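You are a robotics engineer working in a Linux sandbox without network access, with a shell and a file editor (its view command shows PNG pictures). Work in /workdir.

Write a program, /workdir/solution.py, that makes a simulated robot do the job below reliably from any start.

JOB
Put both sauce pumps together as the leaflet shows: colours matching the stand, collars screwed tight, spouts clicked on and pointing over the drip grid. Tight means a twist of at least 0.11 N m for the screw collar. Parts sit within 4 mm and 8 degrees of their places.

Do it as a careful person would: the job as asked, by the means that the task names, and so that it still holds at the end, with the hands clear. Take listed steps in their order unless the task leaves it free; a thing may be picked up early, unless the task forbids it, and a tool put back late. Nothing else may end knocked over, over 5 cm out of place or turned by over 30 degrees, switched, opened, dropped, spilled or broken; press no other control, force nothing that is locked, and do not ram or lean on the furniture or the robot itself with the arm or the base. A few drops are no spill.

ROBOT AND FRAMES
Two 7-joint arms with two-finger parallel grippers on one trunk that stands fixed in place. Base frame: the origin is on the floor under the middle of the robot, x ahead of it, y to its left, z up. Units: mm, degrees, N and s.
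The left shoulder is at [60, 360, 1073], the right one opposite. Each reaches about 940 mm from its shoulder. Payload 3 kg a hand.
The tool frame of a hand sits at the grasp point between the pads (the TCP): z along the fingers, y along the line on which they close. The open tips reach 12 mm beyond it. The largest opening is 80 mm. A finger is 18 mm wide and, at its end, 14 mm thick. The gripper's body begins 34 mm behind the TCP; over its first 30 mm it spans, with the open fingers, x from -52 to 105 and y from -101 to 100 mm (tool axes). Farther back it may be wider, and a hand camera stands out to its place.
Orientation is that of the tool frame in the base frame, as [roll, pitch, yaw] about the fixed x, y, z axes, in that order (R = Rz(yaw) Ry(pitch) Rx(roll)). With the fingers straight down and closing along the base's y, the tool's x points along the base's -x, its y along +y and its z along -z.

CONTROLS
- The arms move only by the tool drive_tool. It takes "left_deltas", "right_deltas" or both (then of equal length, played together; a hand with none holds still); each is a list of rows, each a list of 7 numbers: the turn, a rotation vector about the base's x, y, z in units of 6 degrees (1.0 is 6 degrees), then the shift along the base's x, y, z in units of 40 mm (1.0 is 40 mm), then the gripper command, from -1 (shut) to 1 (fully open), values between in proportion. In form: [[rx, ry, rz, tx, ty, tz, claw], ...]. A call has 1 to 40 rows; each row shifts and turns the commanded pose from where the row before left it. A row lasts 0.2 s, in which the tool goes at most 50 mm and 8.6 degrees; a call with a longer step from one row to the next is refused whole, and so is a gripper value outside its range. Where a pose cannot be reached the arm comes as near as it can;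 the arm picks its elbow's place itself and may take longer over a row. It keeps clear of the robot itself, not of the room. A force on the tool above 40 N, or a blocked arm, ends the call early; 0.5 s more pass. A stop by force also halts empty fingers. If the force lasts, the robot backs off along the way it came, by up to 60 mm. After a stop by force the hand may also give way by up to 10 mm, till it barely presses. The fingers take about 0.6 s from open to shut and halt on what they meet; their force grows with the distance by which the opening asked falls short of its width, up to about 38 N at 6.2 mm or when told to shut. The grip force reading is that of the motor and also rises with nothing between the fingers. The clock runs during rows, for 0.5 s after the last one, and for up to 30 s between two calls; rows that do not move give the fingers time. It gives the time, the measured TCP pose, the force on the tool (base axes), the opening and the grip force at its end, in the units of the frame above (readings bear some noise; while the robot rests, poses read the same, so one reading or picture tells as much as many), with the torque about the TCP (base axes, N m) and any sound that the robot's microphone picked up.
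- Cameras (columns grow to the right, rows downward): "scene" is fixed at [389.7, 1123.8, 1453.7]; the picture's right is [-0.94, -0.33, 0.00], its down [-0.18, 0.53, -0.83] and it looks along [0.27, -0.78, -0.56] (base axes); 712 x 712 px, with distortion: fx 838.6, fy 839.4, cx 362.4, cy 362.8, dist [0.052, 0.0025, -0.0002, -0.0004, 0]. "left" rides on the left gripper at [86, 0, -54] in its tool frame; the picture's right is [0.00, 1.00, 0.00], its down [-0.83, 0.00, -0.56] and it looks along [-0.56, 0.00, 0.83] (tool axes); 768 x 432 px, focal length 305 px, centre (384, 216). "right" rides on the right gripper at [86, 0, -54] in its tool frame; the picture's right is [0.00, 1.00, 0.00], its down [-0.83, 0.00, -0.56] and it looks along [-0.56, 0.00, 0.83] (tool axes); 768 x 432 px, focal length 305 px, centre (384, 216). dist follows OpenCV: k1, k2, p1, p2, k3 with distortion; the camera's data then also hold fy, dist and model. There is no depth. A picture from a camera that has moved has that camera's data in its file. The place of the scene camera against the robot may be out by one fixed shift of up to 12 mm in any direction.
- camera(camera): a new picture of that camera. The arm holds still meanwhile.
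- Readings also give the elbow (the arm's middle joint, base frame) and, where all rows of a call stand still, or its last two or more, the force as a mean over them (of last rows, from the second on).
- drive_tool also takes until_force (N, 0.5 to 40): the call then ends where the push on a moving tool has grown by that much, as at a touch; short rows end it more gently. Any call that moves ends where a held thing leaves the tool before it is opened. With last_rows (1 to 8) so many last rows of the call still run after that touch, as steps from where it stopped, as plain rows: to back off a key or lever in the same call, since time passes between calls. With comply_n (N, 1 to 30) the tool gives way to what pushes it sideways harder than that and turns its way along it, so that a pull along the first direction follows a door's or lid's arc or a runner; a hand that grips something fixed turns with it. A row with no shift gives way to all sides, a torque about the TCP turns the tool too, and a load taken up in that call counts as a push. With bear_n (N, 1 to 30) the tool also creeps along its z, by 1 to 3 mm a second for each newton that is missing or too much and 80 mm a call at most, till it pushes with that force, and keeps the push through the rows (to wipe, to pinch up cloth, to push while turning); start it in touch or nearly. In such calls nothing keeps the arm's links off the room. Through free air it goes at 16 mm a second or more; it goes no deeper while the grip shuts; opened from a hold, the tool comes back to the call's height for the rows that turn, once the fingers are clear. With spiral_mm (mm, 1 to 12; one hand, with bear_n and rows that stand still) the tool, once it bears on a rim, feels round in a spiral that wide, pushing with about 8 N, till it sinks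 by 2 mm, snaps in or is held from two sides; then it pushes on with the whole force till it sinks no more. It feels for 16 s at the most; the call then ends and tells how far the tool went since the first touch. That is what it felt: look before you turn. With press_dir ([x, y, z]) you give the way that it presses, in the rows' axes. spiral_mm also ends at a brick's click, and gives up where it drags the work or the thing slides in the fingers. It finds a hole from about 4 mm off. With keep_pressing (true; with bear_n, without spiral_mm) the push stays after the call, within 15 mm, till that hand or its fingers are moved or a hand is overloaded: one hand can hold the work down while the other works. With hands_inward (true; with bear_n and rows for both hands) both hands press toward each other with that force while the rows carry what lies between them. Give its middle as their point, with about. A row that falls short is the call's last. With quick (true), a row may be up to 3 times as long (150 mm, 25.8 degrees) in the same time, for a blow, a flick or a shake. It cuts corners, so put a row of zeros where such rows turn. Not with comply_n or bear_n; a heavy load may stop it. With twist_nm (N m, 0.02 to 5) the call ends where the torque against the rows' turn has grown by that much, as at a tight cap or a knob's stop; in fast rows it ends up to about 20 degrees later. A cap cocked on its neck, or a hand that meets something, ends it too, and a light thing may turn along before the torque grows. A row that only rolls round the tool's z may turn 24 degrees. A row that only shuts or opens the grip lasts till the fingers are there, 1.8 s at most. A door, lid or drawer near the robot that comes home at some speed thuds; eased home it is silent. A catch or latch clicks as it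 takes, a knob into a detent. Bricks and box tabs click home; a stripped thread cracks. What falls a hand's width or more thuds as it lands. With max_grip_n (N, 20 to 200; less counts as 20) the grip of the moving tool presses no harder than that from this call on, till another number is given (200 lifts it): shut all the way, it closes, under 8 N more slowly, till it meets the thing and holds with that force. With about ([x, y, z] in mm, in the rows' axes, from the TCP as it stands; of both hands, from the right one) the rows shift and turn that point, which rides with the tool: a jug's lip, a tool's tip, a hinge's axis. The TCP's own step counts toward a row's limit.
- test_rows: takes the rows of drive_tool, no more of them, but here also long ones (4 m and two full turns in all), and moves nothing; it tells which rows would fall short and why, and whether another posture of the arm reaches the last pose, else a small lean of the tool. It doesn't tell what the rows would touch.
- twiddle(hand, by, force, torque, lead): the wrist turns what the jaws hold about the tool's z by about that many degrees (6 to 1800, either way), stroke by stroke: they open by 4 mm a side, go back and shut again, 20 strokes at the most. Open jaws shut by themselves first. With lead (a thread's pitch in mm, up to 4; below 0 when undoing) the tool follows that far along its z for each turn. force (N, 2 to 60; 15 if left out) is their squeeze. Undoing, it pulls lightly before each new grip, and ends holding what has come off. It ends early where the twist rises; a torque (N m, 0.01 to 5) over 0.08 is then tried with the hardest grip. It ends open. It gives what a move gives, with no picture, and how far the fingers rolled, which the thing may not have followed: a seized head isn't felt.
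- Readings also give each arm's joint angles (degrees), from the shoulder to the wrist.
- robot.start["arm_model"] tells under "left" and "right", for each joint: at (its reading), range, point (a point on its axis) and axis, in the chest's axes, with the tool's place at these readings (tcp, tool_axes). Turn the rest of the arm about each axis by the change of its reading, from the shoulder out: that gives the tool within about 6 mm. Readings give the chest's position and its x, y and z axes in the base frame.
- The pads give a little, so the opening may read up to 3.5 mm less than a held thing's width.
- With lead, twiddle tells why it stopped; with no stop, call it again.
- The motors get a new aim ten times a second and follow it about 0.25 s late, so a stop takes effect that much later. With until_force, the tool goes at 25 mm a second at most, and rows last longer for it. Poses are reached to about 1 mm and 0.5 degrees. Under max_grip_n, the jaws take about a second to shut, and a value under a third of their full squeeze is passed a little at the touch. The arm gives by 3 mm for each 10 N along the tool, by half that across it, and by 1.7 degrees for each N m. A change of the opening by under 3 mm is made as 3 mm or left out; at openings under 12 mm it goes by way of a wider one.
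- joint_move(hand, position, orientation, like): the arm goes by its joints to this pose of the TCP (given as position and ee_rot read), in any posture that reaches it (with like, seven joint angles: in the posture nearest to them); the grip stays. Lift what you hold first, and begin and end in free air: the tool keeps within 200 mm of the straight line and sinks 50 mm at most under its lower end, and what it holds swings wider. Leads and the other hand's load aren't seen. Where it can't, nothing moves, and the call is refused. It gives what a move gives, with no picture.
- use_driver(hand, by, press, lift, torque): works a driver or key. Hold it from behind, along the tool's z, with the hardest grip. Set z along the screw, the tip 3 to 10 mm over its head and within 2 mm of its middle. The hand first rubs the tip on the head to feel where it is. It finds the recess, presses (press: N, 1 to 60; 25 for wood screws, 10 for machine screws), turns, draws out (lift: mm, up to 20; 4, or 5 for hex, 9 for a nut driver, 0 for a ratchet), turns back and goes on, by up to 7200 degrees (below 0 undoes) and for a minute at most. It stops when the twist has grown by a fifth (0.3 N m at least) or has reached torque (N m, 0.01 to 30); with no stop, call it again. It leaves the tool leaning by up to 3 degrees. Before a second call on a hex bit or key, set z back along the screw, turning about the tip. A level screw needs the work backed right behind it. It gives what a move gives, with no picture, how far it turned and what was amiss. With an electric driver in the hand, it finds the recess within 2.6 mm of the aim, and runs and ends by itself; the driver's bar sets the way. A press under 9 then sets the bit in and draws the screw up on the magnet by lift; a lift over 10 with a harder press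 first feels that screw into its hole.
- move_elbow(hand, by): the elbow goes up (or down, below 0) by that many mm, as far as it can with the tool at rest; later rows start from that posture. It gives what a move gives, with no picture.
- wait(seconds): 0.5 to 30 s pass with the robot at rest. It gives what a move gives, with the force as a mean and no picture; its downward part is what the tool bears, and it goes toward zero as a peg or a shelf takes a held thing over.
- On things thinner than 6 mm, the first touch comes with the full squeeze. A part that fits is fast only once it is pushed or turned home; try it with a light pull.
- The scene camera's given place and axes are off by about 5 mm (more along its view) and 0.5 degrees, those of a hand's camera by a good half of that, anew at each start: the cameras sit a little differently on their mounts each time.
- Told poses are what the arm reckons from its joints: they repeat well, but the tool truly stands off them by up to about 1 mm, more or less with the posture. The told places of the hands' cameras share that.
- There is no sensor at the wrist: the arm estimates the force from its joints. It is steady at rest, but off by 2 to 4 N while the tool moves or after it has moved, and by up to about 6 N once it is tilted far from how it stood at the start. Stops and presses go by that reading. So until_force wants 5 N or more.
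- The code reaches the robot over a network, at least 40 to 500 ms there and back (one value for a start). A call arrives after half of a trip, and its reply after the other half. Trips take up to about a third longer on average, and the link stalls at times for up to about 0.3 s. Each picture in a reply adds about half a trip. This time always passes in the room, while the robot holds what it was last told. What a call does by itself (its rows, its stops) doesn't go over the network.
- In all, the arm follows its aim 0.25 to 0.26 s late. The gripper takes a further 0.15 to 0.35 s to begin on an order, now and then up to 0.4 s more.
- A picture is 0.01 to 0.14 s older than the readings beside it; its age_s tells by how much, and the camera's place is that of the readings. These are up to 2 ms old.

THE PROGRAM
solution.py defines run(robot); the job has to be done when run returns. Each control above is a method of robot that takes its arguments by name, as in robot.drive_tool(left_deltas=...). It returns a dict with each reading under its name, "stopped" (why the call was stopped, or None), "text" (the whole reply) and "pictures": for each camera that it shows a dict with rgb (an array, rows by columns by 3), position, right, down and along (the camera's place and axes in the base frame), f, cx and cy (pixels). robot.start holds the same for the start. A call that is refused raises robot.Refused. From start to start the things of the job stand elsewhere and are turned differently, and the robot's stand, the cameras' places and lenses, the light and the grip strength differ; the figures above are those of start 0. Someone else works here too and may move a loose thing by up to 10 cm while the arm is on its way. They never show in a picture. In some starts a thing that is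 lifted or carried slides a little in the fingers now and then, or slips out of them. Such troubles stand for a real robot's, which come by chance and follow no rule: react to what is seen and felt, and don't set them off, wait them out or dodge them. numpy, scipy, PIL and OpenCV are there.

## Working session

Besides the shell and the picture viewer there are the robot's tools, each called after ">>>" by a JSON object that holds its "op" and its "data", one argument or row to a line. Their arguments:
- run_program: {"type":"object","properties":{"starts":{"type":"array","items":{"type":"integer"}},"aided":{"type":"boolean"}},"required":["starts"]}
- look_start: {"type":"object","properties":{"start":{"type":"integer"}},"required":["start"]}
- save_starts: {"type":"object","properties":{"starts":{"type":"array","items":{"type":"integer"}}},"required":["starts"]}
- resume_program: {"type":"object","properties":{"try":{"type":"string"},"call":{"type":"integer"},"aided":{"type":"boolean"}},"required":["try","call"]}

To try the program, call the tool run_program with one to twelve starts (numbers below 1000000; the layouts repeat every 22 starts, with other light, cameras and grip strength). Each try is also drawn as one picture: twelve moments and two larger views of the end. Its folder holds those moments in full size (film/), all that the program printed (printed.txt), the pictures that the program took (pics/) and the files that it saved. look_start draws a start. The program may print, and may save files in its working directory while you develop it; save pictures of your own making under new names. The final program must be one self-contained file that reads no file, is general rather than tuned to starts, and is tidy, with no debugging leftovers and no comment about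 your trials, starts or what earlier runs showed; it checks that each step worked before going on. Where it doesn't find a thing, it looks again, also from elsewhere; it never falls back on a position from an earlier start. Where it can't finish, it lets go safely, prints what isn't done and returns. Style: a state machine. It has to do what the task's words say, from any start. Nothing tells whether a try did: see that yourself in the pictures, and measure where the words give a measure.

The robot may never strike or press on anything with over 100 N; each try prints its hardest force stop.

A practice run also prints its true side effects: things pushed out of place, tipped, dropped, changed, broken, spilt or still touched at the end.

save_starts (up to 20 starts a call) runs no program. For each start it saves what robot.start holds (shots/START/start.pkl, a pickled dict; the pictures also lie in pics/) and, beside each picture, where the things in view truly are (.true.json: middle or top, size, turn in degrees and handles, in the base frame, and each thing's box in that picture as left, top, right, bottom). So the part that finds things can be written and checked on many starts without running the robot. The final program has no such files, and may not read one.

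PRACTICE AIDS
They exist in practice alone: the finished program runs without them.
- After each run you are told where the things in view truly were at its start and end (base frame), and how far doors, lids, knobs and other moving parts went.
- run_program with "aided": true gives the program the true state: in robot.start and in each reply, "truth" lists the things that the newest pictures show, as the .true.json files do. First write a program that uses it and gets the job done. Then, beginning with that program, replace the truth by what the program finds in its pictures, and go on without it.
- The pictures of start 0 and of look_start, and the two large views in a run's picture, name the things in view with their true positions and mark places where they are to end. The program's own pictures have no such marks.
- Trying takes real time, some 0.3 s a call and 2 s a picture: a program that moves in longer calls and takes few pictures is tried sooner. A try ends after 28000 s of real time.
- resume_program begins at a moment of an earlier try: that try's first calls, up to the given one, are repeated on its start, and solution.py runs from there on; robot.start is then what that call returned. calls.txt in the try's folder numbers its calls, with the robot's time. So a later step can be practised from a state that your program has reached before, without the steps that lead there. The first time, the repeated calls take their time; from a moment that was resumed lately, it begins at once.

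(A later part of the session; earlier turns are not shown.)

```bash
cd /workdir && cat src/h_planning.py src/i_scene.py dev.py build.py
```

```text
# --------------------------------------------------------------------------
# Planning grips, stopovers and viewpoints
# --------------------------------------------------------------------------

CRUISE = TABLE + 125
STOPOVER_COST = 4.0


class Setback(Exception):
    """A step did not work out and has to be tried again."""


class Surroundings:
    """What stands in the arms' way, as reliefs widened by several margins."""

    def __init__(self, things):
        relief = Relief(things)
        self.reliefs = {margin: relief.widened(margin) for margin in (0, 2, 6, 14, 30)}

    def room(self, points, places, rotations, margin):
        return self.reliefs[margin].clearance(placed(points, places, rotations))

    def lift(self, places, rotations, gaps):
        """How far each tool pose must rise for the gripper to be clear."""
        return np.maximum(np.maximum(0.6 - self.room(finger_points(gaps), places, rotations, 2),
                                     2 - self.room(PALM, places, rotations, 6)), 0)

    def lifted(self, tool, gap):
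        return tool.shifted(self.lift(tool.p[None], tool.R[None], gap)[0] * Z)

    def arm_room(self, hand, joints):
        elbow, wrist, hinge, _, _ = forward(hand, joints)
        links = [wrist + 35 * hinge, wrist - 35 * hinge] + [wrist + share * (elbow - wrist) for share in (0.2, 0.4)]
        return self.reliefs[30].clearance(np.concatenate([link[:, None] + LINK_UNDERSIDE for link in links], 1))

    def strain(self, hand, places, rotations, rise):
        """The strain of coming down on each tool pose from so far above (infinite if the arm can't)."""
        low, strain = postures(hand, places, rotations)
        high, more = postures(hand, places + rise * Z, rotations)
        awkward = (np.abs(high - low).max(1) > 45) | (self.arm_room(hand, low) < 8)
        return np.where(awkward, np.inf, (strain + more) / 2)

    def path_room(self, hand, start, end, points):
        """The least clearance of the arm, and of points that ride on the tool, on a move by the joints."""
        joints = np.linspace(start, end, 25)
        _, _, _, places, rotations = forward(hand, joints)
        return min(self.room(points, places, rotations, 30).min(), self.arm_room(hand, joints).min())


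def hover_rise(kind, pose):
    """How far above this pose a part travels."""
    return max(CRUISE - pose(kind.shape.corners)[:, 2].min(), kind.entry - kind.release + 50)


class Holds:
    """All ways to hold a part at one pose: each grip in each of its symmetric variants, by either hand."""

    def __init__(self, kind, ways, pose, surroundings, shunned=()):
        self.pose, self.variants = pose, len(kind.symmetries)
        upmost = Pose(rotation=turn(Z, 0 if kind.period else heading(Z @ pose.R)))
        turned = [pose @ upmost @ symmetry for symmetry in kind.symmetries]
        spots, frames = np.array([way.pose.p for way in ways]), np.array([way.pose.R for way in ways])
        self.places = np.stack([each(spots) for each in turned], 1).reshape(-1, 3)
        self.rotations = np.stack([each.R @ frames for each in turned], 1).reshape(-1, 3, 3)
        self.openings, self.slacks = np.repeat([(way.width, way.slack) for way in ways], self.variants, 0).T * 1.0
        self.costs = np.full((len(HANDS), len(self.places)), np.inf)
        chosen = np.flatnonzero((np.abs(self.rotations[:, 2, 1]) < 0.52) & (self.rotations[:, 2, 2] < 0.05))
        for part in np.array_split(chosen, len(chosen) // 300 + 1):
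            self.rate(part, surroundings, hover_rise(kind, pose))
        for hand, rotation in shunned:
            self.costs[HANDS.index(hand)] += 3 * (np.einsum("nij,ij->n", self.rotations, rotation) > 2.8)
        self.best = self.costs.reshape(len(HANDS), len(ways), -1).min(2)

    def rate(self, chosen, surroundings, rise):
        places, rotations, widths = self.places[chosen], self.rotations[chosen], self.openings[chosen]
        narrow, wide = widths + 7, np.minimum(widths + 15, WIDE_OPEN)
        lifts = surroundings.lift(places, rotations, narrow)
        places = places + lifts[:, None] * Z
        tight = surroundings.room(finger_points(wide), places, rotations, 6) < 0.3
        self.openings[chosen] = np.where(tight, narrow, wide)
        costs = (tight + lifts / self.slacks[chosen] + np.clip(1 - surroundings.room(PALM, places, rotations, 14) / 8, 0, 1)
                 + 10 * rotations[:, 2, 1] ** 2 + 0.6 * (1 + rotations[:, 2, 2]))
        free = lifts <= self.slacks[chosen]
        for row, hand in zip(self.costs, HANDS):
            row[chosen[free]] = costs[free] + 0.5 * surroundings.strain(hand, places[free], rotations[free], rise)

    def cost(self, hand):
        return self.best[HANDS.index(hand)].min()

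    def choice(self, hand, way=0):
        """The tool's pose and the opening for the grip's best variant."""
        first = way * self.variants
        index = first + self.costs[HANDS.index(hand), first:first + self.variants].argmin()
        return Pose(self.places[index], self.rotations[index]), self.openings[index]


def stopovers(kind, surroundings, table):
    """Poses in which the part can rest on flat, free ground that both hands reach."""
    relief, shape = surroundings.reliefs[0], kind.shape
    inside = cv2.fillConvexPoly(np.zeros(relief.SIZE, np.uint8), relief.cells(table)[:, ::-1].astype(np.int32), 1)
    room = Relief([])
    room.heights = relief.CELL * np.minimum(
        sum(ndimage.distance_transform_edt(np.abs(relief.heights - level) < 0.5) for level in (TABLE, MAT)),
        ndimage.distance_transform_edt(inside) - 12)
    spots = grid(*(np.arange(table[:, i].min(), table[:, i].max(), 6) for i in (0, 1)), [0])
    reach = np.max([np.linalg.norm((spots - shoulder)[:, :2], axis=1) for shoulder in SHOULDERS.values()], 0)
    merits = np.minimum(room.under(spots), shape.radius + 20) - 0.15 * np.maximum(reach - 700, 0)
    merits[room.under(spots) < 15] = -np.inf
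    outline = np.vstack([shape.corners, shape.edges[:, :3]]) - shape.middle
    outline = np.vstack([outline, outline / 2])
    poses = []
    for _ in range(8):
        spot = spots[merits.argmax()]
        merits[np.linalg.norm(spots - spot, axis=1) < 45] = -np.inf
        for rest in kind.rests:
            for yaw in range(0, (kind.period or 1) if rest[2, 2] == 1 else 360, 30):
                rotation = turn(Z, yaw) @ rest
                points = spot + outline @ rotation.T
                if room.under(points).min() > 6:
                    middle = spot + (relief.under(spot) - points[:, 2].min()) * Z
                    poses.append(Pose(middle - rotation @ shape.middle, rotation))
    return poses


Transfer = collections.namedtuple("Transfer", "cost part hand grip tool opening stopover")


def fitting_cost(grip):
    """Parts are best fitted with the tool upright and, if it leans, with the camera on top."""
    return 2.5 * (1 + grip.pose.R[2, 2]) + max(-grip.pose.R[2, 0], 0)


def seatings(kind, ways, goal, surroundings, shunned=()):
    """The holds at the goal; a spout may also go on pointing elsewhere, at the cost of turning it afterwards."""
    found = [Holds(kind, ways, goal @ Pose(rotation=turn(Z, yaw)), surroundings, shunned) for yaw in kind.swivels]
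    for holds in found[1:]:
        holds.best += STOPOVER_COST
    return found


def plan_transfer(part, now, goal, later, table, shunned, fitting):
    """The first leg of the cheapest way to bring a part to its goal. Unless it is due for fitting, it stops over."""
    kind = part.kind
    own = np.array([grip.cost for grip in kind.grips])
    start = Holds(kind, kind.grips, part.pose, now, shunned)
    onward = np.min([holds.best for holds in seatings(kind, kind.grips, goal, later)], 0)
    onward += [fitting_cost(grip) for grip in kind.grips]
    options, stops = [onward + (0 if fitting else np.inf)], []
    if (start.best + own + options[0]).min() > STOPOVER_COST + 0.5 and np.isfinite(start.best.min()):
        stops = stopovers(kind, later, table)
    if stops:
        costs = np.array([Holds(kind, kind.grips, stop, later).best for stop in stops])
        for _ in range(3):
            through = costs + STOPOVER_COST + (costs + own + onward).min((1, 2))[:, None, None]
            onward = np.minimum(through.min(0), onward)
        options += list(through)
    totals = start.best + own + np.array(options)
    option, hand, way = np.unravel_index(totals.argmin(), totals.shape)
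    return Transfer(totals.min(), part, HANDS[hand], kind.grips[way], *start.choice(HANDS[hand], way),
                    ([None] + stops)[option])


def nearest_hand(point):
    return min(HANDS, key=lambda hand: np.linalg.norm(point - SHOULDERS[hand]))


def upright_tool(hand, place):
    """The reachable tool pose at the place that points down the most nearly."""
    outward = unit((place - SHOULDERS[hand]) * (1, 1, 0))
    for lean in range(15):
        tool = Pose(place, turn(np.cross(outward, Z), lean) @ turn(Z, heading(outward)) @ DOWN)
        if all(posture(hand, tool.shifted(4 * outward - back * tool.axis)) is not None for back in (0, 55)):
            return tool
    raise Setback("the pump stands out of reach")


def viewpoints(arm, target, distance, count, surroundings, overhead=False):
    """Tool poses from which the hand's camera sees the target from different sides, or from straight above."""
    spins, tilts = grid(range(0, 360, 15), (15, 25, 35) if overhead else (-10, 0, 10, 20, 30)).T
    rotations = turns(2, np.radians(spins)) @ turns(1, np.radians(tilts)) @ DOWN
    sights = -Z if overhead else rotations @ arm.camera_in_tool.axis
    places = target - distance * sights - rotations @ arm.camera_in_tool.p
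    joints, costs = postures(arm.hand, places, rotations)
    costs[surroundings.room(np.vstack([finger_points(WIDE_OPEN), PALM]), places, rotations, 14) < 8] = np.inf
    costs += np.abs(joints - arm.joints).max(1) / 120 + (tilts / 25) ** 2 * (not overhead)
    poses = []
    while len(poses) < count and np.isfinite(costs.min()):
        best = costs.argmin()
        poses.append(Pose(places[best], rotations[best]))
        costs[np.abs(wrap(spins - spins[best])) < 70] = np.inf
    return poses


# --------------------------------------------------------------------------
# What the robot knows of the table
# --------------------------------------------------------------------------

class Part(Thing):
    def __init__(self, kind, pose):
        super().__init__(kind.shape, pose)
        self.kind = kind

    def taking_cost(self, obstacles):
        holds = Holds(self.kind, self.kind.grips, self.pose, Surroundings(obstacles))
        return (holds.best + [grip.cost for grip in self.kind.grips]).min()

    def settle(self, ground):
        """Sets a part that all but stands upright on the ground exactly so; tells whether it did."""
        up = Z if self.pose.axis[2] > 0 or self.kind is BALLS else -Z
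        pose = self.pose.turned(align(self.pose.axis, up), self.middle)
        corners = pose(self.shape.corners)
        height = corners[:, 2].min() - np.median(ground.under(corners))
        if self.kind is BALLS:
            self.pose = pose
        if np.radians(angle_between(self.pose.axis, up)) * self.shape.radius < 2 and abs(height) < 2.5:
            self.pose = pose.shifted(-height * Z)
            return True
        return False


class Pump:
    def __init__(self, name, stand, x):
        self.name, self.stand, self.x = name, stand, x
        self.parts = {}

    def seat(self, height):
        """The upright pose at this height on the pump's axis, as its barrel, its jar or its pocket gives it."""
        pocket = self.stand.pose @ Pose((self.x, POCKET_Y, height))
        for part in [self.parts[kind] for kind in (BARRELS, *JARS) if kind in self.parts][:1]:
            yaw = wrap(2 * heading(part.pose.R[:, 0] @ pocket.R)) / 2
            return Pose((*top_of(part)[:2], pocket.p[2]), turn(Z, yaw) @ pocket.R)
        return pocket

    def mouth(self, height):
        """Like the seat, but above the plunger's stem once that stands there, since it may lean."""
        seat = self.seat(height)
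        if PLUNGERS in self.parts:
            seat.p[:2] = top_of(self.parts[PLUNGERS])[:2]
        return seat


def top_of(part):
    return part.pose(part.shape.corners[:, 2].max() * Z)


class Scene:
    def __init__(self):
        self.table = self.stand = None
        self.racks, self.leaflets, self.pumps, self.loose = [], [], [], []

    def assembly(self):
        """The stand and the parts that show on it."""
        fitted = [part for pump in self.pumps for part in pump.parts.values() if not part.kind.hidden]
        return [self.stand] + fitted if self.stand else []

    def things(self, without=None):
        return [thing for thing in self.racks + self.leaflets + self.assembly() + self.loose if thing is not without]

    def ground(self):
        return Relief(self.racks + self.assembly())

    def bounds(self):
        return self.table.min(0)[:2], self.table.max(0)[:2]

    def furnish(self, views):
        """Finds the table, the racks, the stand and the leaflet, and calibrates the cameras on them."""
        self.table = find_table(open_colours(views, []))
        if self.table is None:
            raise Setback("the table is not to be seen")
        pictures = open_colours(views, [], self.table)
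        corrections = list({view.mount: None for view in views}) + [view.drift for view in views]
        for _ in range(3):
            racks = [find_rack(pictures, RACK_LOOK, place)
                     for place in likely_places(RACK_LOOK, pictures, *self.bounds(), 2)]
            stands = [recognise(STAND_LOOK, place, pictures, racks, Relief([]))
                      for place in likely_places(STAND_LOOK, pictures, *self.bounds(), 3)]
            found = racks + sorted(stands, key=Thing.merit)[-1:]
            fit([Freedom([thing], LEVEL) for thing in found], views, found, (8, 5, 3, 2), corrections)
            log("furniture", [round(edge_support(thing, views, found) or 0, 2) for thing in found], [c.pose.p for c in corrections[:2]])
            if len(found) == 3 and min(edge_support(thing, views, found) or 0 for thing in found) > 0.55:
                break
        else:
            raise Setback("the racks and the stand are not clearly seen")
        self.racks, self.stand = racks, found[-1]
        self.leaflets = list(filter(None, [find_leaflet(open_colours(views, [self.stand]))]))
        self.pumps = [Pump("sesame oil", self.stand, -POCKET_X), Pump("soy sauce", self.stand, POCKET_X)]

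    def refine(self, part, views):
        """Fits a loose part to close views; tells whether the last view bears it out."""
        things = self.things()
        log("refine", part)
        fit([Freedom([part], (3, 3, 1, 3, 3, 4))], views, things, (8, 5, 3, 2))
        if part.settle(self.ground()):
            fit([Freedom([part], LEVEL)], views, things, (3, 2))
        support = edge_support(part, views[-1:], things)
        likeness = likeness_of(part.kind.look, part.pose, open_colours(views[-1:], []))
        log("   ->", part, support, likeness, views[-1])
        return support is None or support > 0.4 and likeness > 0.05

    def track(self, views, carried=()):
        """Fits the stand, with all that is on it, to close views; tells whether they bear it out."""
        things = self.things() + list(carried)
        freedom = Freedom(self.assembly(), (3, 3, 0.7, 0.001, 0.001, 1.5))
        freedom.move(np.array([0, 0, TABLE - self.stand.pose.p[2], 0, 0, 0]))
        fit([freedom], views, things, (6, 4, 3, 2))
        support = edge_support(self.stand, views, things)
        log("track", self.stand.pose.p, heading(self.stand.pose.R[:, 0]), support)
        return support is None or support > 0.35

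    def foreseen(self, kind):
        """The parts that will stand on the pumps when the kind's turn comes."""
        return [Part(each, pump.seat(each.release)) for step in LEAFLET_STEPS[:kind.step]
                for each, pump in zip(step, self.pumps)]

    def plan(self, part, pump, shunned=(), fitting=True):
        kind, things = part.kind, self.things(without=part)
        now = Surroundings(things)
        later = now if fitting else Surroundings(things + self.foreseen(kind))
        return plan_transfer(part, now, pump.seat(kind.release), later, self.table, shunned, fitting)

    def plan_aside(self, part, shunned=()):
        pump = self.pumps[LEAFLET_STEPS[part.kind.step].index(part.kind)]
        return self.plan(part, pump, shunned, fitting=False)

    def hemmed_in(self, part):
        """Whether the part will be much harder to take once the pumps have grown to its step."""
        staying = self.racks + [self.stand] + [other for other in self.loose
                                               if other is not part and other.kind.step >= part.kind.step]
        return part.taking_cost(staying + self.foreseen(part.kind)) > part.taking_cost(staying) + STOPOVER_COST

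    def blockers(self, part):
        """The loose parts without any one of which the part could be taken."""
        things = self.things(without=part)
        if np.isfinite(part.taking_cost(things)):
            return []
        return [other for other in self.loose if 0 < np.linalg.norm(other.middle - part.middle) < 200
                and np.isfinite(part.taking_cost([thing for thing in things if thing is not other]))]

    def missing(self, kind):
        """How many parts of the kind are neither fitted nor known to lie on the table."""
        needed = sum(kind is each and kind not in pump.parts
                     for step in LEAFLET_STEPS for each, pump in zip(step, self.pumps))
        return needed - sum(part.kind is kind for part in self.loose)

    def find(self, kind, views):
        """Looks for the kind's missing parts; gives the likeliest place of one that stays missing."""
        ground, hint = self.ground(), None
        for _ in range(3):
            if not self.missing(kind):
                break
            pictures = open_colours(views, self.leaflets + self.assembly() + self.loose, self.table)
            places = likely_places(kind.look, pictures, *self.bounds(), self.missing(kind) + 2)
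            found = [recognise(kind.look, place, pictures, self.things(), ground) for place in places]
            for thing in sorted(found, key=Thing.merit, reverse=True):
                distinct = all(np.linalg.norm(thing.middle - part.middle) > 0.7 * kind.shape.radius
                               for part in self.loose if part.kind is kind)
                if distinct and self.missing(kind) and convincing(kind, thing):
                    self.loose.append(Part(kind, thing.pose))
                    self.loose[-1].settle(ground)
                    log("found", self.loose[-1], thing.support, thing.likeness)
                elif distinct and hint is None:
                    hint = thing.middle
        return hint


def convincing(kind, thing):
    support, likeness = (0.48, 0.42) if kind is BALLS else (0.58, 0.2)
    return thing.support >= support and thing.likeness >= likeness


# ---- development hooks (not in the final build)
import os, pickle, time, traceback
cv2.setNumThreads(1)
np.set_printoptions(precision=1, suppress=True, linewidth=200)
DEV = dict(job=None, truth=[], n=0, clock=0, pics=0)
_view_init = View.__init__
def _init(self, picture, *a):
    _view_init(self, picture, *a); self.jpg = cv2.imencode('.jpg', picture['rgb'][..., ::-1], [1, 92])[1]; self.number = DEV['pics']; self.truth = DEV['truth']
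View.__init__ = _init

def _part(p):
    s = f"{p.kind.name}@{p.middle} T{angle_between(p.pose.axis, Z):.1f}"
    c = [t for t in DEV['truth'] or [] if p.kind.name in t['name']]
    if c:
        t = min(c, key=lambda t: np.linalg.norm(t['centre'] - p.middle))
        s += f" err{p.middle - t['centre']} T{t['tilt']}"
    return s

def _overlay(v):
    job = DEV['job']; things = job.scene.things()
    if job.held is not None: things = things + [job.transfer.part]
    im = cv2.resize(cv2.imdecode(v.jpg, 1), None, fx=2, fy=2, interpolation=cv2.INTER_CUBIC); c = v.camera
    for t in things:
        e = t.pose(t.shape.outline(t.pose.local(c.p))[:, :3]); e = e[v.visible(e, [o for o in things if o is not t])]
        for u in ((v.pixels(c.local(e)) + .5) * 2).astype(int): cv2.circle(im, (int(u[0]), int(u[1])), 1, (255, 255, 0), -1)
    os.makedirs('ov', exist_ok=True); cv2.imwrite(f'ov/{v.number:03d}.jpg', im, [1, 80])
    pickle.dump(dict(things=[(getattr(getattr(t, 'kind', None), 'name', None) or ('stand' if t.shape is STAND else 'leaflet' if t.shape is LEAFLET else f'rack{RACKS.index(t.shape)}'), t.pose.p, t.pose.R) for t in things],
                     mount=(v.mount.pose.p, v.mount.pose.R), tool=(v.tool.p, v.tool.R), told=(v.told.p, v.told.R), f=v.focus, c=v.centre, gap=v.gap, truth=v.truth, rgb=v.jpg,
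                     held=None if job.held is None else (job.held.p, job.held.R), table=job.scene.table), open(f'ov/{v.number:03d}.pkl', 'wb'))
    return f"<{v.number}>"

class LoadProbe:
    def __init__(self, part, view, held, others):
        t = Part(part.kind, view.tool @ held); s0 = edge_support(t, [view], others) or 0
        fit([Freedom([t], (2, 1, 2, 1, 3, 1), view.tool.shifted(t.middle - view.tool.p))], [view], others, (8, 5, 3, 2))
        d = view.tool.local(t.middle) - held(part.shape.middle); r = rotation_vector(view.tool.R.T @ t.pose.R @ held.R.T)
        self.s = f"{_part(part)} sup{s0:.2f}->{edge_support(t, [view], others) or 0:.2f} d{d} r{r} gap{view.gap} {_overlay(view)}"

def log(*args):
    out = []
    for a in args:
        if isinstance(a, Part): out.append(_part(a))
        elif isinstance(a, View): out.append(_overlay(a))
        elif isinstance(a, LoadProbe): out.append(a.s)
        elif isinstance(a, (float, np.floating)): out.append(f"{a:.2f}")
        else: out.append(str(a))
    with open('log.txt', 'a') as f: f.write(f"{DEV['clock']:.0f} #{DEV['n']} " + ' '.join(out) + '\n')

class _Robot:
    def __init__(self, robot): self._r = robot; self.start = robot.start; self.Refused = robot.Refused
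    def __getattr__(self, name):
        def call(**k):
            r = getattr(self._r, name)(**k); DEV['n'] += 1; DEV['clock'] = r.get('clock', DEV['clock'])
            if name == 'camera': DEV['truth'] = r.get('truth'); DEV['pics'] += 1
            for line in r.get('text', '').split('\n'):
                if 'heard' in line: log('   >>', line)
            return r
        return call

def run(robot):
    DEV['job'] = job = Job(_Robot(robot))
    if os.path.exists('/workdir/steps.txt'): job.steps = job.steps[:int(open('/workdir/steps.txt').read())]
    try: job.run()
    except Exception:
        log(traceback.format_exc()); print(traceback.format_exc()[-600:])
    log('cpu', time.process_time())
import glob,sys,re
src=''.join(open(f).read() for f in sorted(glob.glob('/workdir/src/*.py')))
if 'final' in sys.argv:
    src=''.join(l for l in src.splitlines(True) if not re.match(r'\s*log\(',l))
else:
    src="import os; os.environ['OMP_NUM_THREADS']='1'; os.environ['OPENBLAS_NUM_THREADS']='1'\n"+src+open('/workdir/dev.py').read()
compile(src,'solution.py','exec'); open('/workdir/solution.py','w').write(src); print(len(src.splitlines()),'lines')
```

```bash
cd /workdir && rm -f steps.txt && python build.py && ls runs | tail -5
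```

```text
1849 lines
018_start117
018_start118
018_start119
018_start120
018_start121
```

>>> {"op": "run_program", "data": {
  "starts": [0,12,14,19],
  "aided": true
}}

```text
start 0: the program ran to its end; ended at 1520 s after 812 calls; force stops 0; side effects: pump head oil is still touched; picture: runs/019_start0/film.png
truly, at the start (base frame, mm): pump stand middle [677.0, 211.0, 765.0], turned 101.0 degrees; sesame oil jar middle [821.0, 635.0, 793.0], turned 16.0 degrees; pump barrel middle [946.0, 378.0, 793.0], turned -170.0 degrees; valve ball middle [736.0, 669.0, 755.0], turned -139.0 degrees; pump spring middle [613.0, 457.0, 765.0], turned -151.0 degrees; pump plunger middle [691.0, 356.0, 771.0], turned 12.0 degrees; soy sauce jar middle [805.0, -214.0, 793.0], turned 118.0 degrees; pump barrel middle [834.0, 16.0, 767.0], turned -149.0 degrees; valve ball middle [686.0, -29.0, 755.0], turned -99.0 degrees; pump spring middle [693.0, -74.0, 765.0], turned -87.0 degrees; pump plunger middle [715.0, -145.0, 779.0], turned -141.0 degrees; screw collar middle [669.0, 421.0, 757.0], turned 70.0 degrees; sesame oil spout middle [725.0, 564.0, 759.0], turned -44.0 degrees; screw collar middle [690.0, 34.0, 757.0], turned -37.0 degrees; soy sauce spout middle [673.0, -241.0, 759.0], turned 4.0 degrees; pump rack middle [751.0, -85.0, 782.0], turned -95.0 degrees
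truly, at the end (base frame, mm): pump stand middle [677.0, 211.0, 765.0], turned 101.0 degrees; sesame oil jar middle [664.0, 163.0, 793.0], turned 101.0 degrees; pump barrel middle [664.0, 163.0, 813.0], turned -79.0 degrees; pump plunger middle [663.0, 164.0, 876.0], turned 2.0 degrees; soy sauce jar middle [649.0, 253.0, 793.0], turned 98.0 degrees; pump barrel middle [649.0, 252.0, 813.0], turned 99.0 degrees; pump plunger middle [650.0, 252.0, 876.0], turned -90.0 degrees; screw collar middle [664.0, 163.0, 861.0], turned 61.0 degrees; sesame oil spout middle [692.0, 168.0, 949.0], turned 100.0 degrees; screw collar middle [649.0, 252.0, 861.0], turned 141.0 degrees; soy sauce spout middle [673.0, -241.0, 759.0], turned 4.0 degrees; pump rack middle [751.0, -85.0, 782.0], turned -95.0 degrees; pump rack middle [764.0, 530.0, 782.0], turned -91.0 degrees
Setback: the right arm refused an order: it found no way there; nothing moved
Setback: the right arm refused an order: it found no way there; nothing moved
Setback: the right arm refused an order: it found no way there; nothing moved
Setback: the right arm refused an order: it found no way there; nothing moved
Setback: the right arm refused an order: it found no way there; nothing moved
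Setback: the right arm refused an order: it found no way there; nothing moved
Setback: the ball is no longer where it was
Setback: the ball is no longer where it was
Setback: the ball is no longer where it was
Setback: the spring is no longer where it was
Setback: the sesame oil spout did not go in
Setback: the sesame oil spout did not go in
Setback: the sesame oil spout did not go in
Setback: the sesame oil spout did not go in
Setback: the sesame oil spout did not go in
Setback: the sesame oil spout did not go in
Setback: the sesame oil spout did not go in
Setback: the sesame oil spout did not go in
Setback: the sesame oil spout did not go in
Setback: the sesame oil spout did not go in
Setback: the sesame oil spout did not go in
Not done: sesame oil spout, soy sauce spout

start 12: the program ran to its end; ended at 166 s after 99 calls; force stops 0; side effects: none; picture: runs/019_start12/film.png
truly, at the start (base frame, mm): pump stand middle [669.0, 202.0, 765.0], turned -108.0 degrees; sesame oil jar middle [846.0, 640.0, 793.0], turned 158.0 degrees; pump barrel middle [829.0, 349.0, 793.0], turned 97.0 degrees; valve ball middle [783.0, 414.0, 755.0], turned 140.0 degrees; pump spring middle [718.0, 509.0, 765.0], turned 104.0 degrees; pump plunger middle [619.0, 645.0, 779.0], turned -116.0 degrees; soy sauce jar middle [812.0, -271.0, 790.0], turned 147.0 degrees; pump barrel middle [805.0, -158.0, 767.0], turned -175.0 degrees; valve ball middle [743.0, 45.0, 755.0], turned 140.0 degrees; pump spring middle [613.0, -79.0, 765.0], turned 136.0 degrees; pump plunger middle [665.0, -159.0, 779.0], turned 50.0 degrees; screw collar middle [641.0, 600.0, 757.0], turned -1.0 degrees; sesame oil spout middle [737.0, 633.0, 759.0], turned 121.0 degrees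; screw collar middle [649.0, -11.0, 757.0], turned 148.0 degrees; soy sauce spout middle [599.0, -190.0, 753.0], turned 102.0 degrees; pump rack middle [748.0, -97.0, 782.0], turned -87.0 degrees
truly, at the end (base frame, mm): pump stand middle [669.0, 202.0, 765.0], turned -108.0 degrees; sesame oil jar middle [701.0, 239.0, 793.0], turned -109.0 degrees; pump barrel middle [829.0, 349.0, 793.0], turned 97.0 degrees; valve ball middle [783.0, 414.0, 755.0], turned 140.0 degrees; pump spring middle [718.0, 509.0, 765.0], turned 104.0 degrees; pump plunger middle [619.0, 645.0, 779.0], turned -116.0 degrees; soy sauce jar middle [673.0, 151.0, 793.0], turned -108.0 degrees; pump barrel middle [805.0, -158.0, 767.0], turned -175.0 degrees; valve ball middle [743.0, 45.0, 755.0], turned 140.0 degrees; pump spring middle [613.0, -79.0, 765.0], turned 136.0 degrees; pump plunger middle [665.0, -159.0, 779.0], turned 50.0 degrees; screw collar middle [641.0, 600.0, 757.0], turned -1.0 degrees; sesame oil spout middle [737.0, 633.0, 759.0], turned 121.0 degrees; screw collar middle [649.0, -11.0, 757.0], turned 148.0 degrees; soy sauce spout middle [599.0, -190.0, 753.0], turned 102.0 degrees; pump rack middle [748.0, -97.0, 782.0], turned -87.0 degrees
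Setback: the right arm refused an order: it found no way there; nothing moved
Setback: no soy sauce jar is to be found
Setback: no soy sauce jar is to be found
Setback: no soy sauce jar is to be found
Setback: no soy sauce jar is to be found
Setback: no soy sauce jar is to be found
Setback: no soy sauce jar is to be found
Setback: no soy sauce jar is to be found
Setback: no soy sauce jar is to be found
Setback: no soy sauce jar is to be found
Setback: no soy sauce jar is to be found
Not done: soy sauce jar, barrel, barrel, ball, ball, spring, spring, plunger, plunger, collar, collar, sesame oil spout, soy sauce spout

start 14: the program ran to its end; ended at 1221 s after 677 calls; force stops 0; side effects: pump head oil is still touched; picture: runs/019_start14/film.png
truly, at the start (base frame, mm): pump stand middle [681.0, 203.0, 765.0], turned -74.0 degrees; sesame oil jar middle [937.0, 340.0, 785.0], turned -52.0 degrees; pump barrel middle [831.0, 675.0, 793.0], turned 117.0 degrees; valve ball middle [630.0, 599.0, 755.0], turned -55.0 degrees; pump spring middle [699.0, 550.0, 765.0], turned 144.0 degrees; pump plunger middle [681.0, 442.0, 779.0], turned -110.0 degrees; soy sauce jar middle [822.0, -287.0, 785.0], turned -93.0 degrees; pump barrel middle [817.0, 17.0, 767.0], turned 159.0 degrees; valve ball middle [666.0, -64.0, 755.0], turned 53.0 degrees; pump spring middle [719.0, -62.0, 765.0], turned 136.0 degrees; pump plunger middle [641.0, -209.0, 779.0], turned -173.0 degrees; screw collar middle [769.0, 366.0, 757.0], turned 3.0 degrees; sesame oil spout middle [613.0, 511.0, 759.0], turned 0.0 degrees; screw collar middle [583.0, -203.0, 755.0], turned -100.0 degrees; soy sauce spout middle [723.0, -235.0, 759.0], turned 78.0 degrees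; pump rack middle [758.0, -95.0, 782.0], turned -90.0 degrees
truly, at the end (base frame, mm): pump stand middle [681.0, 203.0, 765.0], turned -74.0 degrees; sesame oil jar middle [689.0, 252.0, 793.0], turned 105.0 degrees; pump barrel middle [689.0, 252.0, 813.0], turned -75.0 degrees; pump plunger middle [690.0, 250.0, 876.0], turned -176.0 degrees; soy sauce jar middle [713.0, 164.0, 793.0], turned -76.0 degrees; pump barrel middle [713.0, 164.0, 813.0], turned 104.0 degrees; pump plunger middle [714.0, 165.0, 876.0], turned -125.0 degrees; screw collar middle [713.0, 164.0, 861.0], turned -152.0 degrees; sesame oil spout middle [662.0, 249.0, 948.0], turned -75.0 degrees; screw collar middle [689.0, 252.0, 861.0], turned -56.0 degrees; soy sauce spout middle [723.0, -235.0, 759.0], turned 78.0 degrees; pump rack middle [758.0, 515.0, 782.0], turned -90.0 degrees; pump rack middle [758.0, -95.0, 782.0], turned -90.0 degrees
Setback: the left arm refused an order: it found no way there; nothing moved
Setback: the left arm refused an order: it found no way there; nothing moved
Setback: the left arm refused an order: it found no way there; nothing moved
Setback: the ball is no longer where it was
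Setback: the spring is no longer where it was
Setback: the spring is no longer where it was
Setback: the spring is no longer where it was
Setback: the sesame oil spout did not go in
Setback: the sesame oil spout did not go in
Setback: the sesame oil spout did not go in
Setback: the sesame oil spout slipped out of the fingers
Setback: the sesame oil spout did not go in
Setback: the sesame oil spout did not go in
Setback: the sesame oil spout did not go in
Setback: the sesame oil spout did not go in
Setback: the sesame oil spout did not go in
Setback: the sesame oil spout did not go in
Setback: the sesame oil spout did not go in
Not done: sesame oil spout, soy sauce spout

start 19: the program ran to its end; ended at 181 s after 99 calls; force stops 0; side effects: none; picture: runs/019_start19/film.png
truly, at the start (base frame, mm): pump stand middle [705.0, 218.0, 765.0], turned 115.0 degrees; sesame oil jar middle [842.0, 543.0, 793.0], turned 38.0 degrees; pump barrel middle [834.0, 686.0, 793.0], turned 33.0 degrees; valve ball middle [761.0, 646.0, 755.0], turned 35.0 degrees; pump spring middle [768.0, 476.0, 765.0], turned 21.0 degrees; pump plunger middle [612.0, 437.0, 779.0], turned -46.0 degrees; soy sauce jar middle [834.0, -273.0, 790.0], turned 56.0 degrees; pump barrel middle [817.0, -19.0, 767.0], turned -130.0 degrees; valve ball middle [610.0, -45.0, 755.0], turned 109.0 degrees; pump spring middle [645.0, 72.0, 748.0], turned -3.0 degrees; pump plunger middle [625.0, -135.0, 779.0], turned 5.0 degrees; screw collar middle [671.0, 476.0, 757.0], turned -88.0 degrees; sesame oil spout middle [674.0, 661.0, 759.0], turned 135.0 degrees; screw collar middle [679.0, -90.0, 757.0], turned -144.0 degrees; soy sauce spout middle [673.0, -231.0, 759.0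], turned 5.0 degrees; pump rack middle [752.0, -97.0, 782.0], turned -91.0 degrees
truly, at the end (base frame, mm): pump stand middle [705.0, 218.0, 765.0], turned 115.0 degrees; sesame oil jar middle [706.0, 167.0, 793.0], turned -64.0 degrees; pump barrel middle [834.0, 686.0, 793.0], turned 33.0 degrees; valve ball middle [761.0, 646.0, 755.0], turned 35.0 degrees; pump spring middle [768.0, 476.0, 765.0], turned 21.0 degrees; pump plunger middle [612.0, 437.0, 779.0], turned -46.0 degrees; soy sauce jar middle [667.0, 249.0, 793.0], turned 115.0 degrees; pump barrel middle [817.0, -19.0, 767.0], turned -130.0 degrees; pump spring middle [645.0, 72.0, 748.0], turned -3.0 degrees; screw collar middle [671.0, 476.0, 757.0], turned -88.0 degrees; sesame oil spout middle [674.0, 661.0, 759.0], turned 135.0 degrees; pump rack middle [768.0, 517.0, 782.0], turned -91.0 degrees; pump rack middle [752.0, -97.0, 782.0], turned -91.0 degrees
Setback: the right arm refused an order: it found no way there; nothing moved
Setback: no soy sauce jar is to be found
Setback: no soy sauce jar is to be found
Setback: no soy sauce jar is to be found
Setback: no soy sauce jar is to be found
Setback: no soy sauce jar is to be found
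Setback: no soy sauce jar is to be found
Setback: no soy sauce jar is to be found
Setback: no soy sauce jar is to be found
Setback: no soy sauce jar is to be found
Setback: no soy sauce jar is to be found
Not done: soy sauce jar, barrel, barrel, ball, ball, spring, spring, plunger, plunger, collar, collar, sesame oil spout, soy sauce spout
```

```bash
cd /workdir && wc runs/019_start0/log.txt && cut -c1-210 runs/019_start0/log.txt | grep -v "travel\|approach" | head -150
```

```text
  839 12078 67437 runs/019_start0/log.txt
0 #0 STATE survey sesame oil jar
76 #44 furniture [0.73, 0.77, 0.76] [array([ 1.5, -4.5, -7.1]), array([-1. , -0.1, -6.5])]
76 #44 found sesame oil jar@[821.4 637.2 793. ] T0.0 err[ 0.4  2.2 -0. ] T0 0.77 0.50
76 #44 found soy sauce jar@[ 805.9 -214.9  793. ] T0.0 err[ 0.9 -0.9 -0. ] T0 0.68 0.55
76 #44 found barrel@[946. 379. 793.] T0.0 err[0. 1. 0.] T0 0.81 0.43
76 #44 found barrel@[834.1  16.1 768. ] T72.8 err[0.1 0.1 1. ] T73 0.78 0.47
76 #44 found sesame oil spout@[724.4 565.9 759. ] T0.0 err[-0.6  1.9 -0. ] T0 0.85 0.45
76 #44 found soy sauce spout@[ 673.1 -241.3  759.4] T1.0 err[ 0.1 -0.3  0.4] T0 0.80 0.39
76 #44 found collar@[689.7  34.2 757.3] T0.0 err[-0.3  0.2  0.3] T0 0.82 0.58
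76 #44 found collar@[668.7 421.8 757.3] T0.0 err[-0.3  0.8  0.3] T0 0.82 0.56
76 #44 found plunger@[690.5 356.8 771.8] T0.0 err[-0.5  0.8  0.8] T0 0.82 0.34
76 #44 found plunger@[ 715.2 -145.5  779.7] T0.0 err[ 0.2 -0.5  0.7] T0 0.76 0.31
76 #44 found spring@[611.8 457.9 765. ] T180.0 err[-1.2  0.9 -0. ] T0 0.77 0.53
76 #44 found spring@[692.6 -73.9 765. ] T180.0 err[-0.4  0.1 -0. ] T0 0.76 0.54
76 #44 found ball@[686.  -29.1 755. ] T0.0 err[ 0.  -0.1 -0. ] T0 0.64 0.82
76 #44 found ball@[735.  670.7 755. ] T0.0 err[-1.   1.7 -0. ] T0 0.59 0.75
76 #44 STATE choose sesame oil jar
76 #44 plan sesame oil jar@[821.4 637.2 793. ] T0.0 err[ 0.4  2.2 -0. ] T0 left 0.53 [ 0.  0. 74.] 10.00 80.00 None
76 #44 STATE pick sesame oil jar
108 #46 refine sesame oil jar@[821.4 637.2 793. ] T0.0 err[ 0.4  2.2 -0. ] T0
108 #46    -> sesame oil jar@[820.5 635.2 793. ] T0.0 err[-0.5  0.2 -0. ] T0 0.81 0.26 <22>
111 #48 refine sesame oil jar@[820.5 635.2 793. ] T0.0 err[-0.5  0.2 -0. ] T0
111 #48    -> sesame oil jar@[820.4 635.3 793. ] T0.0 err[-0.6  0.3 -0. ] T0 0.66 0.18 <23>
118 #52 closed 69.70 70
118 #53 load sesame oil jar@[820.3 634.6 793.4] T0.2 err[-0.7 -0.4  0.4] T0 sup0.46->0.64 d[ 0.1 -0.2 -0.3] r[ 0.1 -0.7 -0.4] gap69.7 <24>
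121 #55 STATE fit_part sesame oil jar
126 #57 load sesame oil jar@[665.5 162.1 910.1] T0.1 err[0.5 0.1 0.1] T0 sup0.46->0.68 d[-0.1 -0.2 -0.6] r[ 0.1 -1.1 -0.1] gap69.7 <25>
126 #57 track [676.8 212.1 740. ] 100.85 0.69
126 #57 aim sesame oil jar@[665.5 162.1 910.1] T0.1 err[0.5 0.1 0.1] T0 <25>
129 #59 load sesame oil jar@[665.6 163.7 863. ] T0.1 err[ 0.6 -0.3 -0. ] T0 sup0.46->0.64 d[ 0.3  0.  -0.4] r[-0.3 -0.7 -0.3] gap69.7 <26>
129 #59 track [676.7 212.1 740.4] 100.92 0.68
129 #59 aim sesame oil jar@[665.6 163.7 863. ] T0.1 err[ 0.6 -0.3 -0. ] T0 <26>
138 #64 inserted -0.20 [-1.3 -1.   1.7] stopped in row 4 (left hand): the force on the tool changed by as much as was asked; the commanded pose now lies on the row's line, as far along as the tool got
142 #67 STATE inspect sesame oil jar
148 #72 track [676.3 212.6 740. ] 100.91 0.67
148 #72 inspect sesame oil jar@[665.8 163.4 793.3] T0.7 err[-0.2  0.4  0.3] T0 0.84 [-1.1 -0.2  0.3] <27> <28>
148 #72 STATE advance sesame oil jar
148 #72 STATE choose soy sauce jar
148 #72 plan soy sauce jar@[ 805.9 -214.9  793. ] T0.0 err[ 0.9 -0.9 -0. ] T0 right 1.16 [ 0.  12.2 78. ] 30.00 71.00 None
148 #72 STATE pick soy sauce jar
160 #75 refine soy sauce jar@[ 805.9 -214.9  793. ] T0.0 err[ 0.9 -0.9 -0. ] T0
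160 #75    -> soy sauce jar@[ 802.8 -214.3  793.1] T1.9 err[-2.2 -0.3  0.1] T0 0.92 0.48 <29>
163 #77 refine soy sauce jar@[ 802.8 -214.3  793.1] T1.9 err[-2.2 -0.3  0.1] T0
163 #77    -> soy sauce jar@[ 802.9 -214.5  793.3] T2.0 err[-2.1 -0.5  0.3] T0 0.82 0.43 <30>
170 #81 closed 55.90 56
170 #82 load soy sauce jar@[ 802.5 -214.6  793.2] T2.1 err[-2.5 -0.6  0.2] T0 sup0.58->0.66 d[ 0.6 -0.2 -1.4] r[ 0.1 -0.3 -0. ] gap55.9 <31>
173 #84 STATE fit_part soy sauce jar
176 #86 load soy sauce jar@[647.6 253.7 909.6] T0.4 err[-2.4 -0.3 -0.4] T2 sup0.60->0.68 d[ 0.7 -0.2 -1.5] r[-0.  -0.4 -0.1] gap55.9 <32>
176 #86 track [675.5 211.4 739.4] 100.92 0.66
176 #86 aim soy sauce jar@[647.6 253.7 909.6] T0.4 err[-2.4 -0.3 -0.4] T2 <32>
180 #88 load soy sauce jar@[646.9 253.5 863.1] T0.2 err[-2.1 -0.5  0.1] T2 sup0.61->0.68 d[ 0.6 -0.1 -1.3] r[ 0.  -0.4 -0.2] gap55.9 <33>
180 #88 track [675.3 211.5 739.7] 100.98 0.66
180 #88 aim soy sauce jar@[646.9 253.5 863.1] T0.2 err[-2.1 -0.5  0.1] T2 <33>
188 #93 inserted 1.43 [ 2.4 -1.2  0.1] stopped in row 4 (right hand): the force on the tool changed by as much as was asked; the commanded pose now lies on the row's line, as far along as the tool got
193 #96 STATE inspect soy sauce jar
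204 #102 track [676.5 212.1 739.8] 100.83 0.59
204 #102 inspect soy sauce jar@[648.1 254.4 793.2] T0.5 err[0.1 1.4 0.2] T0 0.79 [0.3 0.7 0.4] <34> <35>
204 #102 STATE advance soy sauce jar
204 #102 STATE choose barrel
204 #102 plan barrel@[834.1  16.1 768. ] T72.8 err[0.1 0.1 1. ] T73 right 1.19 [  0.    0.  104.7] 30.00 41.00 None
204 #102 STATE pick barrel
215 #106 refine barrel@[834.1  16.1 768. ] T72.8 err[0.1 0.1 1. ] T73
215 #106    -> barrel@[832.8  16.2 768.5] T73.0 err[-1.2  0.2  1.5] T73 0.87 0.30 <36>
218 #108 refine barrel@[832.8  16.2 768.5] T73.0 err[-1.2  0.2  1.5] T73
218 #108    -> barrel@[832.9  16.2 768.6] T73.0 err[-1.1  0.2  1.6] T73 0.85 0.36 <37>
225 #112 closed 24.60 26
225 #113 load barrel@[832.3  16.6 768.2] T72.9 err[-1.7 -0.4  1.2] T73 sup0.61->0.86 d[0.4 0.2 0. ] r[-0.4 -0.1  0.2] gap24.6 <38>
228 #115 STATE fit_part barrel
230 #116 SETBACK the right arm refused an order: it found no way there; nothing moved
230 #116 STATE recover barrel
230 #116 STATE fit_part barrel
230 #116 SETBACK the right arm refused an order: it found no way there; nothing moved
230 #116 STATE recover barrel
230 #116 STATE fit_part barrel
230 #116 SETBACK the right arm refused an order: it found no way there; nothing moved
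230 #116 STATE recover barrel
230 #116 STATE put_aside barrel
232 #117 SETBACK the right arm refused an order: it found no way there; nothing moved
232 #117 STATE recover barrel
232 #117 STATE fit_part barrel
232 #117 SETBACK the right arm refused an order: it found no way there; nothing moved
232 #117 STATE recover barrel
232 #117 STATE fit_part barrel
232 #117 SETBACK the right arm refused an order: it found no way there; nothing moved
232 #117 STATE recover barrel
232 #117 STATE put_aside barrel
239 #120 load barrel@[ 750.4 -308.2  883.9] T73.2 err[0.4 1.8 0.9] T73 sup0.60->0.84 d[0.2 0.2 0.2] r[-0.4 -0.2  0.2] gap24.6 <39>
246 #123 put down [0.3 0.4 1.1] [ 0.8  0.5 -1.2] stopped in row 4 (right hand): the force on the tool changed by as much as was asked; the commanded pose now lies on the row's line, as far along as the tool got
250 #126 STATE choose barrel
250 #126 plan barrel@[946. 379. 793.] T0.0 err[0. 1. 0.] T0 left 1.23 [  0.    0.  104.6] 45.00 41.00 None
250 #126 STATE pick barrel
261 #130 refine barrel@[946. 379. 793.] T0.0 err[0. 1. 0.] T0
261 #130    -> barrel@[944.3 378.5 793. ] T0.0 err[-1.7  0.5  0. ] T0 0.82 0.27 <40>
264 #132 refine barrel@[944.3 378.5 793. ] T0.0 err[-1.7  0.5  0. ] T0
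264 #132    -> barrel@[944.7 378.3 793. ] T0.0 err[-1.3  0.3  0. ] T0 0.63 0.08 <41>
270 #136 closed 25.20 26
270 #137 load barrel@[944.5 377.9 793.3] T0.2 err[-1.5 -0.1  0.3] T0 sup0.42->0.71 d[ 1.1 -0.4 -0.2] r[0.6 0.  0.6] gap25.2 <42>
274 #139 STATE fit_part barrel
281 #143 load barrel@[666.2 163.  918.1] T0.4 err[0.2 0.  0.1] T0 sup0.43->0.80 d[ 0.6 -0.1 -1. ] r[-0.1 -1.6 -0. ] gap25.2 <43>
281 #143 track [676.5 211.8 739.7] 101.05 0.76
281 #143 aim barrel@[666.2 163.  918.1] T0.4 err[0.2 0.  0.1] T0 <43>
286 #145 load barrel@[666.  163.4 842.8] T0.1 err[ 0.  -0.6 -0.2] T0 sup0.43->0.79 d[ 0.6 -0.1 -1. ] r[-0.1 -1.6 -0. ] gap25.2 <44>
286 #145 track [676.4 211.8 739.9] 100.92 0.79
286 #145 aim barrel@[666.  163.4 842.8] T0.1 err[ 0.  -0.6 -0.2] T0 <44>
293 #150 inserted 0.27 [ 2.5 -0.8  1.4] stopped in row 2 (left hand): the force on the tool changed by as much as was asked; the commanded pose now lies on the row's line, as far along as the tool got
297 #153 STATE inspect barrel
304 #158 track [676.1 212.5 739.9] 100.83 0.64
304 #158 inspect barrel@[666.1 163.9 813.6] T0.8 err[0.1 0.9 0.6] T0 0.73 [-1.2 -0.8  0.8] <45> <46>
304 #158 STATE advance barrel
304 #158 STATE choose barrel
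304 #158 plan barrel@[ 750.1 -307.6  760.6] T73.3 err[1.1 2.4 1.6] T73 right 3.05 [  0.    0.  104.6] 45.00 41.00 None
304 #158 STATE pick barrel
312 #162 refine barrel@[ 750.1 -307.6  760.6] T73.3 err[1.1 2.4 1.6] T73
312 #162    -> barrel@[ 748.5 -309.1  760.3] T73.1 err[-0.5  0.9  1.3] T73 0.77 0.29 <47>
315 #164 refine barrel@[ 748.5 -309.1  760.3] T73.1 err[-0.5  0.9  1.3] T73
315 #164    -> barrel@[ 748.5 -308.7  760.7] T72.8 err[-0.5  1.3  1.7] T73 0.76 0.16 <48>
322 #168 closed 24.40 26
322 #169 load barrel@[ 748.7 -309.1  760.7] T72.9 err[0.7 0.9 1.7] T73 sup0.60->0.73 d[ 0.6 -0.2  0.7] r[-0.2  1.3 -0.1] gap24.4 <49>
326 #171 STATE fit_part barrel
332 #175 load barrel@[648.3 254.1 918. ] T0.2 err[ 0.3 -0.9  1. ] T0 sup0.55->0.73 d[-0.4 -0.1  0. ] r[-0.4 -1.1 -0.3] gap24.4 <50>
332 #175 track [677.2 210.7 740.1] 100.56 0.77
332 #175 aim barrel@[648.3 254.1 918. ] T0.2 err[ 0.3 -0.9  1. ] T0 <50>
336 #177 load barrel@[649.2 253.8 845. ] T0.2 err[ 0.2 -1.2  1. ] T0 sup0.63->0.78 d[-0.4 -0.1 -0.3] r[-0.2 -1.4 -0.2] gap24.4 <51>
336 #177 track [676.8 209.5 741.1] 100.62 0.66
336 #177 aim barrel@[649.2 253.8 845. ] T0.2 err[ 0.2 -1.2  1. ] T0 <51>
343 #182 inserted 0.08 [ 0.9 -1.8  0.1] stopped in row 2 (right hand): the force on the tool changed by as much as was asked; the commanded pose now lies on the row's line, as far along as the tool got
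348 #185 STATE inspect barrel
358 #190 track [676.3 211.5 739.4] 100.83 0.58
358 #190 inspect barrel@[648.1 253.  813.7] T1.1 err[0.1 1.  0.7] T0 0.71 [-1.8 -0.9  1.2] <52> <53>
358 #190 STATE advance barrel
358 #190 STATE choose ball
358 #190 plan ball@[686.  -29.1 755. ] T0.0 err[ 0.  -0.1 -0. ] T0 left 0.11 [ 0.  0. 13.] 0.00 29.00 None
358 #190 STATE pick ball
365 #192 refine ball@[686.  -29.1 755. ] T0.0 err[ 0.  -0.1 -0. ] T0
365 #192    -> ball@[684.2 -30.8 755. ] T0.0 err[-1.8 -1.8 -0. ] T0 0.34 0.08 <54>
365 #192 SETBACK the ball is no longer where it was
365 #192 STATE recover ball
365 #192 STATE choose ball
365 #192 STATE search ball
463 #244 found ball@[685.8 -28.6 755. ] T0.0 err[-0.2  0.4 -0. ] T0 0.61 0.85
463 #244 STATE choose ball
463 #244 plan ball@[735.  670.7 755. ] T0.0 err[-1.   1.7 -0. ] T0 left 0.11 [ 0.  0. 13.] 0.00 29.00 None
463 #244 STATE pick ball
475 #247 refine ball@[735.  670.7 755. ] T0.0 err[-1.   1.7 -0. ] T0
475 #247    -> ball@[735.3 668.9 755. ] T0.0 err[-0.7 -0.1 -0. ] T0 0.50 0.38 <79>
477 #249 refine ball@[735.3 668.9 755. ] T0.0 err[-0.7 -0.1 -0. ] T0
477 #249    -> ball@[735.2 669.4 755. ] T0.0 err[-0.8  0.4 -0. ] T0 0.62 0.36 <80>
484 #253 closed 12.60 14
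484 #254 load ball@[735.  669.3 755.1] T0.1 err[-1.   0.3  0.1] T1 sup0.50->0.56 d[ 0.3 -0.1 -0.4] r[-0.  0. -0.] gap12.6 <81>
488 #256 STATE fit_part ball
```

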